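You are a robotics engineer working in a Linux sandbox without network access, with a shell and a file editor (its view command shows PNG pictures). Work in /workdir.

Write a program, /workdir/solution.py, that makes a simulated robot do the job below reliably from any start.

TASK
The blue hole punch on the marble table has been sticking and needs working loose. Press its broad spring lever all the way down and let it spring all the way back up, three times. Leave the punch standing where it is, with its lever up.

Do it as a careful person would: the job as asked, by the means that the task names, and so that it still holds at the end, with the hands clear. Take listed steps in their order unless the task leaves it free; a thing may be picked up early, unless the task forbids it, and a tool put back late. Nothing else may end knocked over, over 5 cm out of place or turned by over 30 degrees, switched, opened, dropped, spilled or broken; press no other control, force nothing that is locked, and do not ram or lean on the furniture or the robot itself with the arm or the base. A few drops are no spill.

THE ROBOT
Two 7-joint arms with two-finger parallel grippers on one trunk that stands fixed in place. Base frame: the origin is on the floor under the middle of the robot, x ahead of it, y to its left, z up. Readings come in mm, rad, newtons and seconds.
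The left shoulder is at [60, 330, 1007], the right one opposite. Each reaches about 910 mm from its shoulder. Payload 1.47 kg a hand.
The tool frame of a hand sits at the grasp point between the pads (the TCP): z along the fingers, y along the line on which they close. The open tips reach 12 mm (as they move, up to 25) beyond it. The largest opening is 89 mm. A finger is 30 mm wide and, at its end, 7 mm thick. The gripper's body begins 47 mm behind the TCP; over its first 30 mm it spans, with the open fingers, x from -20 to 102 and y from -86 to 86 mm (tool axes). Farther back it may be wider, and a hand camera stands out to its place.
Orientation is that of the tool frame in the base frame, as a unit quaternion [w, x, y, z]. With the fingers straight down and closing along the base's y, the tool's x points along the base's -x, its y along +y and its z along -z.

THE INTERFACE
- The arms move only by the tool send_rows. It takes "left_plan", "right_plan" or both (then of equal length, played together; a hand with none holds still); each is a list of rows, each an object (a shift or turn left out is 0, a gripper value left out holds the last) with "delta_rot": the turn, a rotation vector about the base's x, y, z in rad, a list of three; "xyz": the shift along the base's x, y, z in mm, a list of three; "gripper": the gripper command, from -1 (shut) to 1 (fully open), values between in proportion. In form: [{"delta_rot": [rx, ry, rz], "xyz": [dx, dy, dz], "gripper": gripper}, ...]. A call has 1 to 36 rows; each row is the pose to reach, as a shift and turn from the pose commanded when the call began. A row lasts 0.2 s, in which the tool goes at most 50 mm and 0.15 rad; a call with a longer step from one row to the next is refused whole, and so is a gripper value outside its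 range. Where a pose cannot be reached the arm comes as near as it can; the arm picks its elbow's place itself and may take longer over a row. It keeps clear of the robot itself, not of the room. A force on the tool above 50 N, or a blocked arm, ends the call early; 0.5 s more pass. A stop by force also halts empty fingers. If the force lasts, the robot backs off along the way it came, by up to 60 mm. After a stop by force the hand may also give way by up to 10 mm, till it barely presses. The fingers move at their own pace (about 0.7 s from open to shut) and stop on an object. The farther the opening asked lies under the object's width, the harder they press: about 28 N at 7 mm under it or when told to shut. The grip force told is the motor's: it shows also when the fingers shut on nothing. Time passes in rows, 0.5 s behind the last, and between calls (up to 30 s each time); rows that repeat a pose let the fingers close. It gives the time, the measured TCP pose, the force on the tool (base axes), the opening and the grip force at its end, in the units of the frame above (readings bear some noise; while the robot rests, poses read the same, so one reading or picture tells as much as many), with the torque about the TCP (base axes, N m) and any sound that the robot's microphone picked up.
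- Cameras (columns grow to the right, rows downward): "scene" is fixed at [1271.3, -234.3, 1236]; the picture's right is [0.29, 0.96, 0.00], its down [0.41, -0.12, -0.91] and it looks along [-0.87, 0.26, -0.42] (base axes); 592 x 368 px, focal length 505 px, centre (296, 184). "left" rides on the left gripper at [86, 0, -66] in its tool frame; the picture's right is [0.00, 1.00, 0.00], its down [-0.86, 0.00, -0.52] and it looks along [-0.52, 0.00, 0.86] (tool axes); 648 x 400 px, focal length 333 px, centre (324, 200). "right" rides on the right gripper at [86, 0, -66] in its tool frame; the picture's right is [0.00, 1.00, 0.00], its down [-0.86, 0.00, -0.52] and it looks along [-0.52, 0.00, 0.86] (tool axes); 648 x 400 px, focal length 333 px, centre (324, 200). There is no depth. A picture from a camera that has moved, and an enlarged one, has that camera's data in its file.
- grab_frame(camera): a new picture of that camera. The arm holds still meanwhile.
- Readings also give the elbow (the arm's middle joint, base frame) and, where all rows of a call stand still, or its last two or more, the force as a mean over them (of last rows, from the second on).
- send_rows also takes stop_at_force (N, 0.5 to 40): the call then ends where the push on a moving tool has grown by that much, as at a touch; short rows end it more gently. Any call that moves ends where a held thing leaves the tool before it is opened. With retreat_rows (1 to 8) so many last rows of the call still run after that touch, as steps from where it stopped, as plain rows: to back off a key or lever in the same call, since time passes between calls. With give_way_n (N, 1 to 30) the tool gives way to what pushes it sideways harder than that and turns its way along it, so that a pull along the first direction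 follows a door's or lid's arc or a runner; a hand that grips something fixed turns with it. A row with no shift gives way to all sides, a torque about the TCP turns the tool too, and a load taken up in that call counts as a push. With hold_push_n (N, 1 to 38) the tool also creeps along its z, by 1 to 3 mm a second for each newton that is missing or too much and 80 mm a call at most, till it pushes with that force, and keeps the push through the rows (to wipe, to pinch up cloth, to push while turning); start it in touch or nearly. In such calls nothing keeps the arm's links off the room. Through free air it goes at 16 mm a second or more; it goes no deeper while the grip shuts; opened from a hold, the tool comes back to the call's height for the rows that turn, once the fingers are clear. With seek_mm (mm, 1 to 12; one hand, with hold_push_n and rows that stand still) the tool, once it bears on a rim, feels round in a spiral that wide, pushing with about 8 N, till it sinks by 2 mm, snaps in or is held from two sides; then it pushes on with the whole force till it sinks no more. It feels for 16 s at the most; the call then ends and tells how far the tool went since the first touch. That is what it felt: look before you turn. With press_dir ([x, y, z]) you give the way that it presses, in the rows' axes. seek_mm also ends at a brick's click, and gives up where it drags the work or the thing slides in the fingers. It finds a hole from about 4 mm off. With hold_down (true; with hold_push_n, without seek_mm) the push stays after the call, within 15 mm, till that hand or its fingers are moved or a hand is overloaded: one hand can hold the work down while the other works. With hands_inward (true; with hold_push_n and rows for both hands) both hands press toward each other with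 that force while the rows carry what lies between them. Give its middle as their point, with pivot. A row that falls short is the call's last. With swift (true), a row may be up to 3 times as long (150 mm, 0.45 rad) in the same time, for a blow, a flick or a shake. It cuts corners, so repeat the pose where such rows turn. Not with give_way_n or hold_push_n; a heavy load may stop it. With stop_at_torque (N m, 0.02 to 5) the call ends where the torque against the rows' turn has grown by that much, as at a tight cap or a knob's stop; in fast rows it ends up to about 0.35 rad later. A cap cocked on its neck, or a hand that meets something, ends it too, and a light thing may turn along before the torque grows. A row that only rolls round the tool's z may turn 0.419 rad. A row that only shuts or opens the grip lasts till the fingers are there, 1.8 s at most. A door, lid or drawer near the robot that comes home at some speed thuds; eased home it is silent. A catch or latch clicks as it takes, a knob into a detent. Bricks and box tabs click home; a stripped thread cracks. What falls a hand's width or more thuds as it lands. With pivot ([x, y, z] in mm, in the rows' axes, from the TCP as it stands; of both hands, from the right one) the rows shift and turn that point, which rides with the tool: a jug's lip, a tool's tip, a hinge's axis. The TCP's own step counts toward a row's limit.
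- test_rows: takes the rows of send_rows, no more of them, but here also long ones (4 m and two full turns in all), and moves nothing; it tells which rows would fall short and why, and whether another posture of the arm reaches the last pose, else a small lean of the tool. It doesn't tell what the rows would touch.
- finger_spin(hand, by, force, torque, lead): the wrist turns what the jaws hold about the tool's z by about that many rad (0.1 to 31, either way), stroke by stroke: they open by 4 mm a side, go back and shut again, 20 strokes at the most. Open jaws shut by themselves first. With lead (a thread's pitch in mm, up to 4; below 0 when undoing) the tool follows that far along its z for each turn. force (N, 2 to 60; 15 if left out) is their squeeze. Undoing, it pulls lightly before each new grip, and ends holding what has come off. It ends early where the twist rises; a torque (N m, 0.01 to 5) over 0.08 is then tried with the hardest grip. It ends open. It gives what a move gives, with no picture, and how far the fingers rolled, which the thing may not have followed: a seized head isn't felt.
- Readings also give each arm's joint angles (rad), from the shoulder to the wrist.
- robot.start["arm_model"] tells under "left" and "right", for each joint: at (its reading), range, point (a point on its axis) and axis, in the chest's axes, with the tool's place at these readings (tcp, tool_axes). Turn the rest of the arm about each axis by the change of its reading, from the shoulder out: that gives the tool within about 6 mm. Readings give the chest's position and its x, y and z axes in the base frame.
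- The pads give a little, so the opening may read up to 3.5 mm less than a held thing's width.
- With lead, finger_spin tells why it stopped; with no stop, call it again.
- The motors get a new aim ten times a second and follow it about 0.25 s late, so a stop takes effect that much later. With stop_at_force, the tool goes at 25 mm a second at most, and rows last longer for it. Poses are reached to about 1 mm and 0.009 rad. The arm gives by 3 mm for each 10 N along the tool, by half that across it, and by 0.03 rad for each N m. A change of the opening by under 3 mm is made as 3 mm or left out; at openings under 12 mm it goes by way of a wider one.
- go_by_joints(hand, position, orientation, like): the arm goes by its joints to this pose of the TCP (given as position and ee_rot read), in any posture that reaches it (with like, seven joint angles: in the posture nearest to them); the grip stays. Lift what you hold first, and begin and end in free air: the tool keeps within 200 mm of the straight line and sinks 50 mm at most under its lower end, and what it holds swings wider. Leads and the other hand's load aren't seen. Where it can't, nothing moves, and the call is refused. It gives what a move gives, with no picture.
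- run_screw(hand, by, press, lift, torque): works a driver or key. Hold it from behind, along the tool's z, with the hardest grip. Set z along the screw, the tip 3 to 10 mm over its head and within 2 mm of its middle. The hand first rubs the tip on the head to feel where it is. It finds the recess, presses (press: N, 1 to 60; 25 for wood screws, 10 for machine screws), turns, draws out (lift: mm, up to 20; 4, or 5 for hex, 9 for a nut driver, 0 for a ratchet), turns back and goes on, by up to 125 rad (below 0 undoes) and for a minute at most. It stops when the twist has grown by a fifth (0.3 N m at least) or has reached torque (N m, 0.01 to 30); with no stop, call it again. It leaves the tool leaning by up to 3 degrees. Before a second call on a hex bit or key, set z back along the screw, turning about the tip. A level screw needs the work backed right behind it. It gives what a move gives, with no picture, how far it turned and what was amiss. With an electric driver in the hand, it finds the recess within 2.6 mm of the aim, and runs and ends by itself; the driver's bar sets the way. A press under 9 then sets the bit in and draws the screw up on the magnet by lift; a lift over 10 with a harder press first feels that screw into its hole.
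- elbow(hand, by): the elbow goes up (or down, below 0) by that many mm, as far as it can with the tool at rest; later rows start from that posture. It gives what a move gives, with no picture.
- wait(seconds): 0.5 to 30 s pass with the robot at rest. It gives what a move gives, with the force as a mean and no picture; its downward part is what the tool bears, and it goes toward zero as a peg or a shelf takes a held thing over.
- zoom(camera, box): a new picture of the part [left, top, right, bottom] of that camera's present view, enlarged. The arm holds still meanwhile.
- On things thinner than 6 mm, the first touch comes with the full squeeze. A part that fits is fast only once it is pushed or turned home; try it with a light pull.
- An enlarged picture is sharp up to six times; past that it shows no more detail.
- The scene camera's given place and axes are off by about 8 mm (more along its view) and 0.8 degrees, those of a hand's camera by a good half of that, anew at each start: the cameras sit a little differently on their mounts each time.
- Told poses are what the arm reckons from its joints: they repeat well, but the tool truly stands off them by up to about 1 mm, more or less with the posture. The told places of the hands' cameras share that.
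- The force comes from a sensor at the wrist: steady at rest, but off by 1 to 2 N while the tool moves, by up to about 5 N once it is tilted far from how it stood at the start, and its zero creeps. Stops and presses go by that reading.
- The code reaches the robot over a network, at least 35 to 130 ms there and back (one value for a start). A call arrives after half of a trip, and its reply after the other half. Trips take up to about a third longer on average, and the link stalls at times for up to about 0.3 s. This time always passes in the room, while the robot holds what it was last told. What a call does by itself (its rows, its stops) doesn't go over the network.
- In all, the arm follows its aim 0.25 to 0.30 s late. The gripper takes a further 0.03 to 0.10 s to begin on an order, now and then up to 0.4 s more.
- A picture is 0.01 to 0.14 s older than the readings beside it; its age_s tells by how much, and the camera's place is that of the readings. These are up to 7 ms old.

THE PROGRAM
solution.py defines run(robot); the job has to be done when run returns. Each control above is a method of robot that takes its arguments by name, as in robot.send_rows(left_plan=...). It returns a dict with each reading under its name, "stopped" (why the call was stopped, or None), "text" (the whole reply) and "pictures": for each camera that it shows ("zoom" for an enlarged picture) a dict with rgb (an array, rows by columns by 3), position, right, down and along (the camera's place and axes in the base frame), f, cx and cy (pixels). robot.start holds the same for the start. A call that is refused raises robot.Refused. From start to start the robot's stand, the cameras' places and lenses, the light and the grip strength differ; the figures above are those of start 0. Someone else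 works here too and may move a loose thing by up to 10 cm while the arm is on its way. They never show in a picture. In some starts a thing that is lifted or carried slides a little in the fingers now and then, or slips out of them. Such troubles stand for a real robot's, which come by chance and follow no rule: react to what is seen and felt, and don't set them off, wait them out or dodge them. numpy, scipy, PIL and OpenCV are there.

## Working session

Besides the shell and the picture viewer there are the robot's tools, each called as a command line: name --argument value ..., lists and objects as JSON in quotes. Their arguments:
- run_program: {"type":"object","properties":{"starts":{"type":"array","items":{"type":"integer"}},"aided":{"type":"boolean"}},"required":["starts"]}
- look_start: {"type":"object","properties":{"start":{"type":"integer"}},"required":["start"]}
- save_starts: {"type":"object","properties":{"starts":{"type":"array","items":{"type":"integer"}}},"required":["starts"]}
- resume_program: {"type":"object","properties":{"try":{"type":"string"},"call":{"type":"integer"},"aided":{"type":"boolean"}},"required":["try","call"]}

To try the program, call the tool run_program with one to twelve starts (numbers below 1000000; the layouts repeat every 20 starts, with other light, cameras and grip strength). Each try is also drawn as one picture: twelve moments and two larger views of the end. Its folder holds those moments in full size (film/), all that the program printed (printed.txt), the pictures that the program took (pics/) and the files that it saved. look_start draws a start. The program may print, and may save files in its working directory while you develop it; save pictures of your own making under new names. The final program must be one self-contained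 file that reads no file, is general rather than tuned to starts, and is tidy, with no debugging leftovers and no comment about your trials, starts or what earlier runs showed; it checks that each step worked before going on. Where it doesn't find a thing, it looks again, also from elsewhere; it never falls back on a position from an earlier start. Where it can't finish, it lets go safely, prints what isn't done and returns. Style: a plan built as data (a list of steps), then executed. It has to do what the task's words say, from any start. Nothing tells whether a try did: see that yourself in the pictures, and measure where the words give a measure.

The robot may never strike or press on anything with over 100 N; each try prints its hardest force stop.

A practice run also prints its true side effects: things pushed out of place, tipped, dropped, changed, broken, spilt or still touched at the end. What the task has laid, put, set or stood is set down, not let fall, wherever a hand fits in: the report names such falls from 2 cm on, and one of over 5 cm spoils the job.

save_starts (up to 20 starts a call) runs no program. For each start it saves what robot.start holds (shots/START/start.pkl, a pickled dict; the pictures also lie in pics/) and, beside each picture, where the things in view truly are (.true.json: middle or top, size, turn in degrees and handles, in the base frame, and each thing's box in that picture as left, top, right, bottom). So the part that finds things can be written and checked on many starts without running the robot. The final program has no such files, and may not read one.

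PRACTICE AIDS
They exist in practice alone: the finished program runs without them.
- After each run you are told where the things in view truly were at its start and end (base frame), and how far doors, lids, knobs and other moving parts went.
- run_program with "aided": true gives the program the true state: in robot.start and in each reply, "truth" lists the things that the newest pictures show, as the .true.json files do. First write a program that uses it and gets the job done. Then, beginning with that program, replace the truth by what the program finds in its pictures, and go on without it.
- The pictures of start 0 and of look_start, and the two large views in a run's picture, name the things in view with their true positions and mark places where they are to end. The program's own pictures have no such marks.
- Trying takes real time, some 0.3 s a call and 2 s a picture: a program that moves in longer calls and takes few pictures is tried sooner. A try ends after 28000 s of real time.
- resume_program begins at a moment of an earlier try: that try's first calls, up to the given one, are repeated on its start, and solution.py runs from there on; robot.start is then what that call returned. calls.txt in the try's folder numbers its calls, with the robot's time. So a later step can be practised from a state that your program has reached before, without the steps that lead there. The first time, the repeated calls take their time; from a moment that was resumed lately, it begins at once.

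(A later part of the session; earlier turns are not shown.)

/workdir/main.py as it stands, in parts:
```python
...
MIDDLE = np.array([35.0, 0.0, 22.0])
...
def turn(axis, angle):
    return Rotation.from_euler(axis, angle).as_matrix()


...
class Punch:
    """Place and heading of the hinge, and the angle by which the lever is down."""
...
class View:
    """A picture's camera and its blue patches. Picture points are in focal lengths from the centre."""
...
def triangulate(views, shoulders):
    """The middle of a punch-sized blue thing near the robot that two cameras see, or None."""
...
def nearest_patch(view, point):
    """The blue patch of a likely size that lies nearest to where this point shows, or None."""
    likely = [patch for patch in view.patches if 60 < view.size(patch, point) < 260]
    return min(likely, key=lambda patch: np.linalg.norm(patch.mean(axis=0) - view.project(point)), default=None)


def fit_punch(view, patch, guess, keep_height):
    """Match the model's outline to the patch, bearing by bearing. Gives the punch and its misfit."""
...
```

View /workdir/runs/008_start4077/film.png

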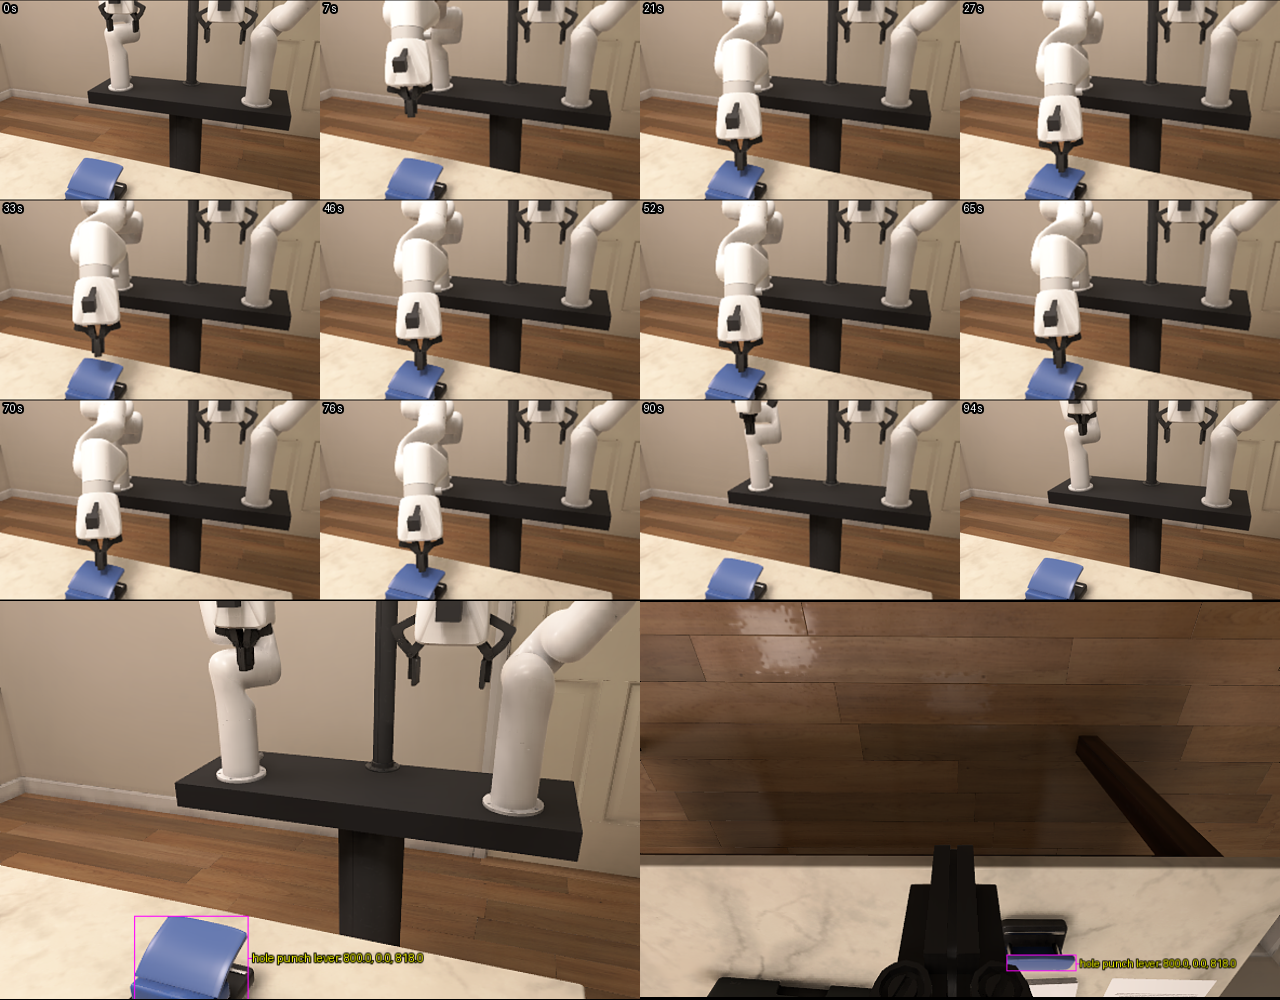

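```bash
cd /workdir; cat > sens.py <<'E'
import glob,json,re,numpy as np,main
from PIL import Image
from main import *
def load(f):
    p={k:np.array(v) for k,v in json.load(open(f[:-4]+'.json')).items()}
    p['rgb']=np.array(Image.open(f).convert('RGB'));return p
runs=sorted(glob.glob('runs/008_*')+glob.glob('runs/006_*'))
for thr in (0.11,0.14,0.17,0.20,0.23):
    main.BLUENESS=thr;A=[];M=[]
    for d in runs:
        fs=[f for f in sorted(glob.glob(d+'/pics/*.png')) if '/000_' not in f]
        spot=triangulate([View(load(f)) for f in glob.glob(d+'/pics/000_*.png')],[np.array([60,330,1007.]),np.array([60,-330,1007.])])
        if spot is None: print(thr,d,'no coarse');continue
        v=View(load(fs[0]));pa=nearest_patch(v,spot)
        p,m=min((fit_punch(v,pa,Punch(*(spot-turn('z',h)@MIDDLE),h,0.),False) for h in np.radians(np.arange(0,360,45))),key=lambda f:f[1])
        A.append(p.angle);M.append(m)
        for f in fs[1:4]:
            v=View(load(f));q,m=fit_punch(v,nearest_patch(v,spot),p,True);A.append(q.angle);M.append(m)
    print(thr,'angle',np.degrees([min(A),max(A)]).round(1),'misfit p50/max',np.percentile(M,50).round(2),round(max(M),2),'bad',int((np.array(M)>1.5).sum()),'of',len(M))
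E
python3 sens.py
```

```text
0.11 angle [-0.6  1.6] misfit p50/max 0.27 0.46 bad 0 of 96
0.14 angle [-0.8  1.4] misfit p50/max 0.26 0.44 bad 0 of 96
0.17 angle [-1.1  1.2] misfit p50/max 0.27 0.41 bad 0 of 96
0.2 angle [-13.2   1.6] misfit p50/max 0.27 inf bad 1 of 96
0.23 angle [-15.7   1.5] misfit p50/max 0.26 inf bad 1 of 96
```

run_program --starts '[20306,31407,42508,53609,64710,75811,86912,97013,108114,219215,330316,441417]'

```text
start 20306: the program ran to its end; ended at 92 s after 63 calls; force stops 0; side effects: none; picture: runs/009_start20306/film.png
truly, at the start (base frame, mm): hole punch lever middle [850.0, 0.0, 818.0], turned to -0.0 degrees (shut 0.0, open 16.0)
truly, at the end (base frame, mm): hole punch lever middle [849.0, 0.0, 818.0], turned to -0.0 degrees (shut 0.0, open 16.0)
truly, parts that move: hole punch lever turns from 0 (shut) to 16 (open) degrees: -0 at the start, -0 to 16 on the way, -0 at the end
Lever at its stop, 18.2 mm down under 24 N.
Lever up, seen at -0.1 degrees.
Lever at its stop, 17.7 mm down under 21 N.
Lever up, seen at -0.1 degrees.
Lever at its stop, 17.9 mm down under 24 N.
Lever up, seen at -0.0 degrees.
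Lever up, seen at -0.4 degrees.
Done: the lever went down and up 3 times.

start 31407: the program ran to its end; ended at 93 s after 63 calls; force stops 0; side effects: none; picture: runs/009_start31407/film.png
truly, at the start (base frame, mm): hole punch lever middle [750.0, 0.0, 818.0], turned to -0.0 degrees (shut 0.0, open 16.0); hole punch middle [760.0, 0.0, 779.0], turned -90.0 degrees
truly, at the end (base frame, mm): hole punch lever middle [750.0, 0.0, 818.0], turned to -0.0 degrees (shut 0.0, open 16.0); hole punch middle [760.0, 0.0, 779.0], turned -90.0 degrees
truly, parts that move: hole punch lever turns from 0 (shut) to 16 (open) degrees: -0 at the start, -0 to 16 on the way, -0 at the end
Lever at its stop, 19.3 mm down under 24 N.
Lever up, seen at -0.1 degrees.
Lever at its stop, 18.6 mm down under 24 N.
Lever up, seen at 0.1 degrees.
Lever at its stop, 19.0 mm down under 22 N.
Lever up, seen at -0.1 degrees.
Lever up, seen at 0.3 degrees.
Done: the lever went down and up 3 times.

start 42508: the program ran to its end; ended at 94 s after 63 calls; force stops 0; side effects: none; picture: runs/009_start42508/film.png
truly, at the start (base frame, mm): hole punch lever middle [800.0, 0.0, 818.0], turned to -0.0 degrees (shut 0.0, open 16.0)
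truly, at the end (base frame, mm): hole punch lever middle [799.0, 0.0, 818.0], turned to -0.0 degrees (shut 0.0, open 16.0)
truly, parts that move: hole punch lever turns from 0 (shut) to 16 (open) degrees: -0 at the start, -0 to 16 on the way, -0 at the end
Lever at its stop, 18.6 mm down under 24 N.
Lever up, seen at -0.0 degrees.
Lever at its stop, 18.0 mm down under 21 N.
Lever up, seen at -0.0 degrees.
Lever at its stop, 18.0 mm down under 22 N.
Lever up, seen at 0.3 degrees.
Lever up, seen at 0.4 degrees.
Done: the lever went down and up 3 times.

start 53609: the program ran to its end; ended at 96 s after 64 calls; force stops 0; side effects: none; picture: runs/009_start53609/film.png
truly, at the start (base frame, mm): hole punch lever middle [850.0, 0.0, 818.0], turned to -0.0 degrees (shut 0.0, open 16.0)
truly, at the end (base frame, mm): hole punch lever middle [850.0, 0.0, 818.0], turned to -0.0 degrees (shut 0.0, open 16.0)
truly, parts that move: hole punch lever turns from 0 (shut) to 16 (open) degrees: -0 at the start, -0 to 16 on the way, -0 at the end
Lever at its stop, 16.4 mm down under 22 N.
Lever up, seen at 0.2 degrees.
Lever at its stop, 15.7 mm down under 21 N.
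Lever up, seen at 0.1 degrees.
Lever at its stop, 16.3 mm down under 23 N.
Lever up, seen at 0.2 degrees.
Lever up, seen at 0.1 degrees.
Done: the lever went down and up 3 times.

start 64710: the program ran to its end; ended at 86 s after 61 calls; force stops 0; side effects: none; picture: runs/009_start64710/film.png
truly, at the start (base frame, mm): hole punch lever middle [750.0, 0.0, 818.0], turned to -0.0 degrees (shut 0.0, open 16.0)
truly, at the end (base frame, mm): hole punch lever middle [750.0, -1.0, 818.0], turned to -0.0 degrees (shut 0.0, open 16.0)
truly, parts that move: hole punch lever turns from 0 (shut) to 16 (open) degrees: -0 at the start, -0 to 16 on the way, -0 at the end
Lever at its stop, 17.0 mm down under 22 N.
Lever up, seen at 0.2 degrees.
Lever at its stop, 16.6 mm down under 22 N.
Lever up, seen at 0.5 degrees.
Lever at its stop, 17.1 mm down under 22 N.
Lever up, seen at 0.0 degrees.
Lever up, seen at 0.5 degrees.
Done: the lever went down and up 3 times.

start 75811: the program ran to its end; ended at 94 s after 64 calls; force stops 0; side effects: none; picture: runs/009_start75811/film.png
truly, at the start (base frame, mm): hole punch lever middle [800.0, 0.0, 818.0], turned to -0.0 degrees (shut 0.0, open 16.0)
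truly, at the end (base frame, mm): hole punch lever middle [800.0, 0.0, 818.0], turned to -0.0 degrees (shut 0.0, open 16.0)
truly, parts that move: hole punch lever turns from 0 (shut) to 16 (open) degrees: -0 at the start, -0 to 16 on the way, -0 at the end
Lever at its stop, 17.7 mm down under 23 N.
Lever up, seen at 0.7 degrees.
Lever at its stop, 17.5 mm down under 23 N.
Lever up, seen at 0.8 degrees.
Lever at its stop, 18.0 mm down under 23 N.
Lever up, seen at 1.0 degrees.
Lever up, seen at 0.3 degrees.
Done: the lever went down and up 3 times.

start 86912: the program ran to its end; ended at 92 s after 61 calls; force stops 0; side effects: none; picture: runs/009_start86912/film.png
truly, at the start (base frame, mm): hole punch lever middle [850.0, 0.0, 818.0], turned to -0.0 degrees (shut 0.0, open 16.0)
truly, at the end (base frame, mm): hole punch lever middle [850.0, -1.0, 818.0], turned to -0.0 degrees (shut 0.0, open 16.0)
truly, parts that move: hole punch lever turns from 0 (shut) to 16 (open) degrees: -0 at the start, -0 to 16 on the way, -0 at the end
Lever at its stop, 16.7 mm down under 21 N.
Lever up, seen at -0.2 degrees.
Lever at its stop, 16.5 mm down under 22 N.
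Lever up, seen at -0.3 degrees.
Lever at its stop, 16.8 mm down under 21 N.
Lever up, seen at -0.3 degrees.
Lever up, seen at -0.8 degrees.
Done: the lever went down and up 3 times.

start 97013: the program ran to its end; ended at 94 s after 61 calls; force stops 0; side effects: none; picture: runs/009_start97013/film.png
truly, at the start (base frame, mm): hole punch lever middle [750.0, 0.0, 818.0], turned to -0.0 degrees (shut 0.0, open 16.0)
truly, at the end (base frame, mm): hole punch lever middle [750.0, 0.0, 818.0], turned to -0.0 degrees (shut 0.0, open 16.0)
truly, parts that move: hole punch lever turns from 0 (shut) to 16 (open) degrees: -0 at the start, -0 to 16 on the way, -0 at the end
Lever at its stop, 16.5 mm down under 22 N.
Lever up, seen at 0.5 degrees.
Lever at its stop, 17.1 mm down under 24 N.
Lever up, seen at 0.6 degrees.
Lever at its stop, 16.9 mm down under 23 N.
Lever up, seen at 0.5 degrees.
Lever up, seen at 0.9 degrees.
Done: the lever went down and up 3 times.

start 108114: the program ran to its end; ended at 89 s after 58 calls; force stops 0; side effects: none; picture: runs/009_start108114/film.png
truly, at the start (base frame, mm): hole punch lever middle [800.0, 0.0, 818.0], turned to -0.0 degrees (shut 0.0, open 16.0)
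truly, at the end (base frame, mm): hole punch lever middle [800.0, 0.0, 818.0], turned to -0.0 degrees (shut 0.0, open 16.0)
truly, parts that move: hole punch lever turns from 0 (shut) to 16 (open) degrees: -0 at the start, -0 to 16 on the way, -0 at the end
Lever at its stop, 15.7 mm down under 22 N.
Lever up, seen at 0.3 degrees.
Lever at its stop, 15.9 mm down under 22 N.
Lever up, seen at 0.3 degrees.
Lever at its stop, 15.9 mm down under 23 N.
Lever up, seen at 0.3 degrees.
Lever up, seen at 0.3 degrees.
Done: the lever went down and up 3 times.

start 219215: the program ran to its end; ended at 97 s after 66 calls; force stops 0; side effects: none; picture: runs/009_start219215/film.png
truly, at the start (base frame, mm): hole punch lever middle [850.0, 0.0, 818.0], turned to -0.0 degrees (shut 0.0, open 16.0)
truly, at the end (base frame, mm): hole punch lever middle [849.0, 0.0, 818.0], turned to -0.0 degrees (shut 0.0, open 16.0)
truly, parts that move: hole punch lever turns from 0 (shut) to 16 (open) degrees: -0 at the start, -0 to 16 on the way, -0 at the end
Lever at its stop, 17.4 mm down under 22 N.
Lever up, seen at 0.2 degrees.
Lever at its stop, 17.7 mm down under 24 N.
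Lever up, seen at 0.1 degrees.
Lever at its stop, 18.3 mm down under 23 N.
Lever up, seen at 0.1 degrees.
Lever up, seen at -0.1 degrees.
Done: the lever went down and up 3 times.

start 330316: the program ran to its end; ended at 86 s after 59 calls; force stops 0; side effects: none; picture: runs/009_start330316/film.png
truly, at the start (base frame, mm): hole punch lever middle [750.0, 0.0, 818.0], turned to -0.0 degrees (shut 0.0, open 16.0)
truly, at the end (base frame, mm): hole punch lever middle [750.0, 0.0, 818.0], turned to -0.0 degrees (shut 0.0, open 16.0)
truly, parts that move: hole punch lever turns from 0 (shut) to 16 (open) degrees: -0 at the start, -0 to 16 on the way, -0 at the end
Lever at its stop, 17.2 mm down under 22 N.
Lever up, seen at -0.3 degrees.
Lever at its stop, 17.2 mm down under 22 N.
Lever up, seen at 0.0 degrees.
Lever at its stop, 16.7 mm down under 22 N.
Lever up, seen at -0.2 degrees.
Lever up, seen at 0.1 degrees.
Done: the lever went down and up 3 times.

start 441417: the program ran to its end; ended at 91 s after 62 calls; force stops 0; side effects: none; picture: runs/009_start441417/film.png
truly, at the start (base frame, mm): hole punch lever middle [800.0, 0.0, 818.0], turned to -0.0 degrees (shut 0.0, open 16.0)
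truly, at the end (base frame, mm): hole punch lever middle [800.0, 0.0, 818.0], turned to -0.0 degrees (shut 0.0, open 16.0)
truly, parts that move: hole punch lever turns from 0 (shut) to 16 (open) degrees: -0 at the start, -0 to 16 on the way, -0 at the end
Lever at its stop, 17.3 mm down under 21 N.
Lever up, seen at 0.5 degrees.
Lever at its stop, 16.9 mm down under 24 N.
Lever up, seen at 0.8 degrees.
Lever at its stop, 16.9 mm down under 21 N.
Lever up, seen at 0.6 degrees.
Lever up, seen at 0.3 degrees.
Done: the lever went down and up 3 times.
```

```bash
cd /workdir && cmp solution.py main.py && echo same && python3 -m py_compile solution.py && echo compiles && wc -l solution.py && ls -la --time-style=full-iso solution.py && ls -lt --time-style=full-iso runs | head -30 && grep -nE "open\(|pickle|truth|imwrite|\.save\(" solution.py
```

```text
same
compiles
414 solution.py
-rw-r--r-- 1 agent agent 19502 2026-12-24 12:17:43.840633334 +0000 solution.py
total 196
drwxr-xr-x 4 agent agent 4096 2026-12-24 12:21:52.934049099 +0000 009_start53609
drwxr-xr-x 4 agent agent 4096 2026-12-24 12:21:50.910049014 +0000 009_start108114
drwxr-xr-x 4 agent agent 4096 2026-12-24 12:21:48.726048922 +0000 009_start330316
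drwxr-xr-x 4 agent agent 4096 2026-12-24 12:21:48.390048907 +0000 009_start64710
drwxr-xr-x 4 agent agent 4096 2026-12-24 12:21:44.274048734 +0000 009_start219215
drwxr-xr-x 4 agent agent 4096 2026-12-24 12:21:42.910048676 +0000 009_start75811
drwxr-xr-x 4 agent agent 4096 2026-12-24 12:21:42.682048667 +0000 009_start31407
drwxr-xr-x 4 agent agent 4096 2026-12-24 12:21:40.738048585 +0000 009_start441417
drwxr-xr-x 4 agent agent 4096 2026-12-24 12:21:35.682048371 +0000 009_start20306
drwxr-xr-x 4 agent agent 4096 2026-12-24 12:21:35.558048366 +0000 009_start42508
drwxr-xr-x 4 agent agent 4096 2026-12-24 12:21:34.786048334 +0000 009_start86912
drwxr-xr-x 4 agent agent 4096 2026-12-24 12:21:33.866048295 +0000 009_start97013
drwxr-xr-x 4 agent agent 4096 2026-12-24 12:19:29.010043029 +0000 008_start9162
drwxr-xr-x 4 agent agent 4096 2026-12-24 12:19:28.662043014 +0000 008_start10183
drwxr-xr-x 4 agent agent 4096 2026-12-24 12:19:27.362042959 +0000 008_start8141
drwxr-xr-x 4 agent agent 4096 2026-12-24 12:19:27.250042954 +0000 008_start6119
drwxr-xr-x 4 agent agent 4096 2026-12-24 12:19:18.730042595 +0000 008_start2035
drwxr-xr-x 4 agent agent 4096 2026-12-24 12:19:18.070042567 +0000 008_start7120
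drwxr-xr-x 4 agent agent 4096 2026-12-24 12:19:16.694042509 +0000 008_start3056
drwxr-xr-x 4 agent agent 4096 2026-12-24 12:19:10.442042245 +0000 008_start11204
drwxr-xr-x 4 agent agent 4096 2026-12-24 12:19:06.478042078 +0000 008_start12225
drwxr-xr-x 4 agent agent 4096 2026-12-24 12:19:06.078042061 +0000 008_start4077
drwxr-xr-x 4 agent agent 4096 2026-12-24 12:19:03.390041948 +0000 008_start1014
drwxr-xr-x 4 agent agent 4096 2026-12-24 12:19:03.030041933 +0000 008_start5098
drwxr-xr-x 4 agent agent 4096 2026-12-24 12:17:16.478037439 +0000 007_start1
drwxr-xr-x 4 agent agent 4096 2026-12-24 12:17:14.474037354 +0000 007_start6
drwxr-xr-x 4 agent agent 4096 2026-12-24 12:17:08.982037122 +0000 007_start5
drwxr-xr-x 4 agent agent 4096 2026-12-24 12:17:08.230037091 +0000 007_start7
drwxr-xr-x 4 agent agent 4096 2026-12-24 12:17:07.590037064 +0000 007_start2
```

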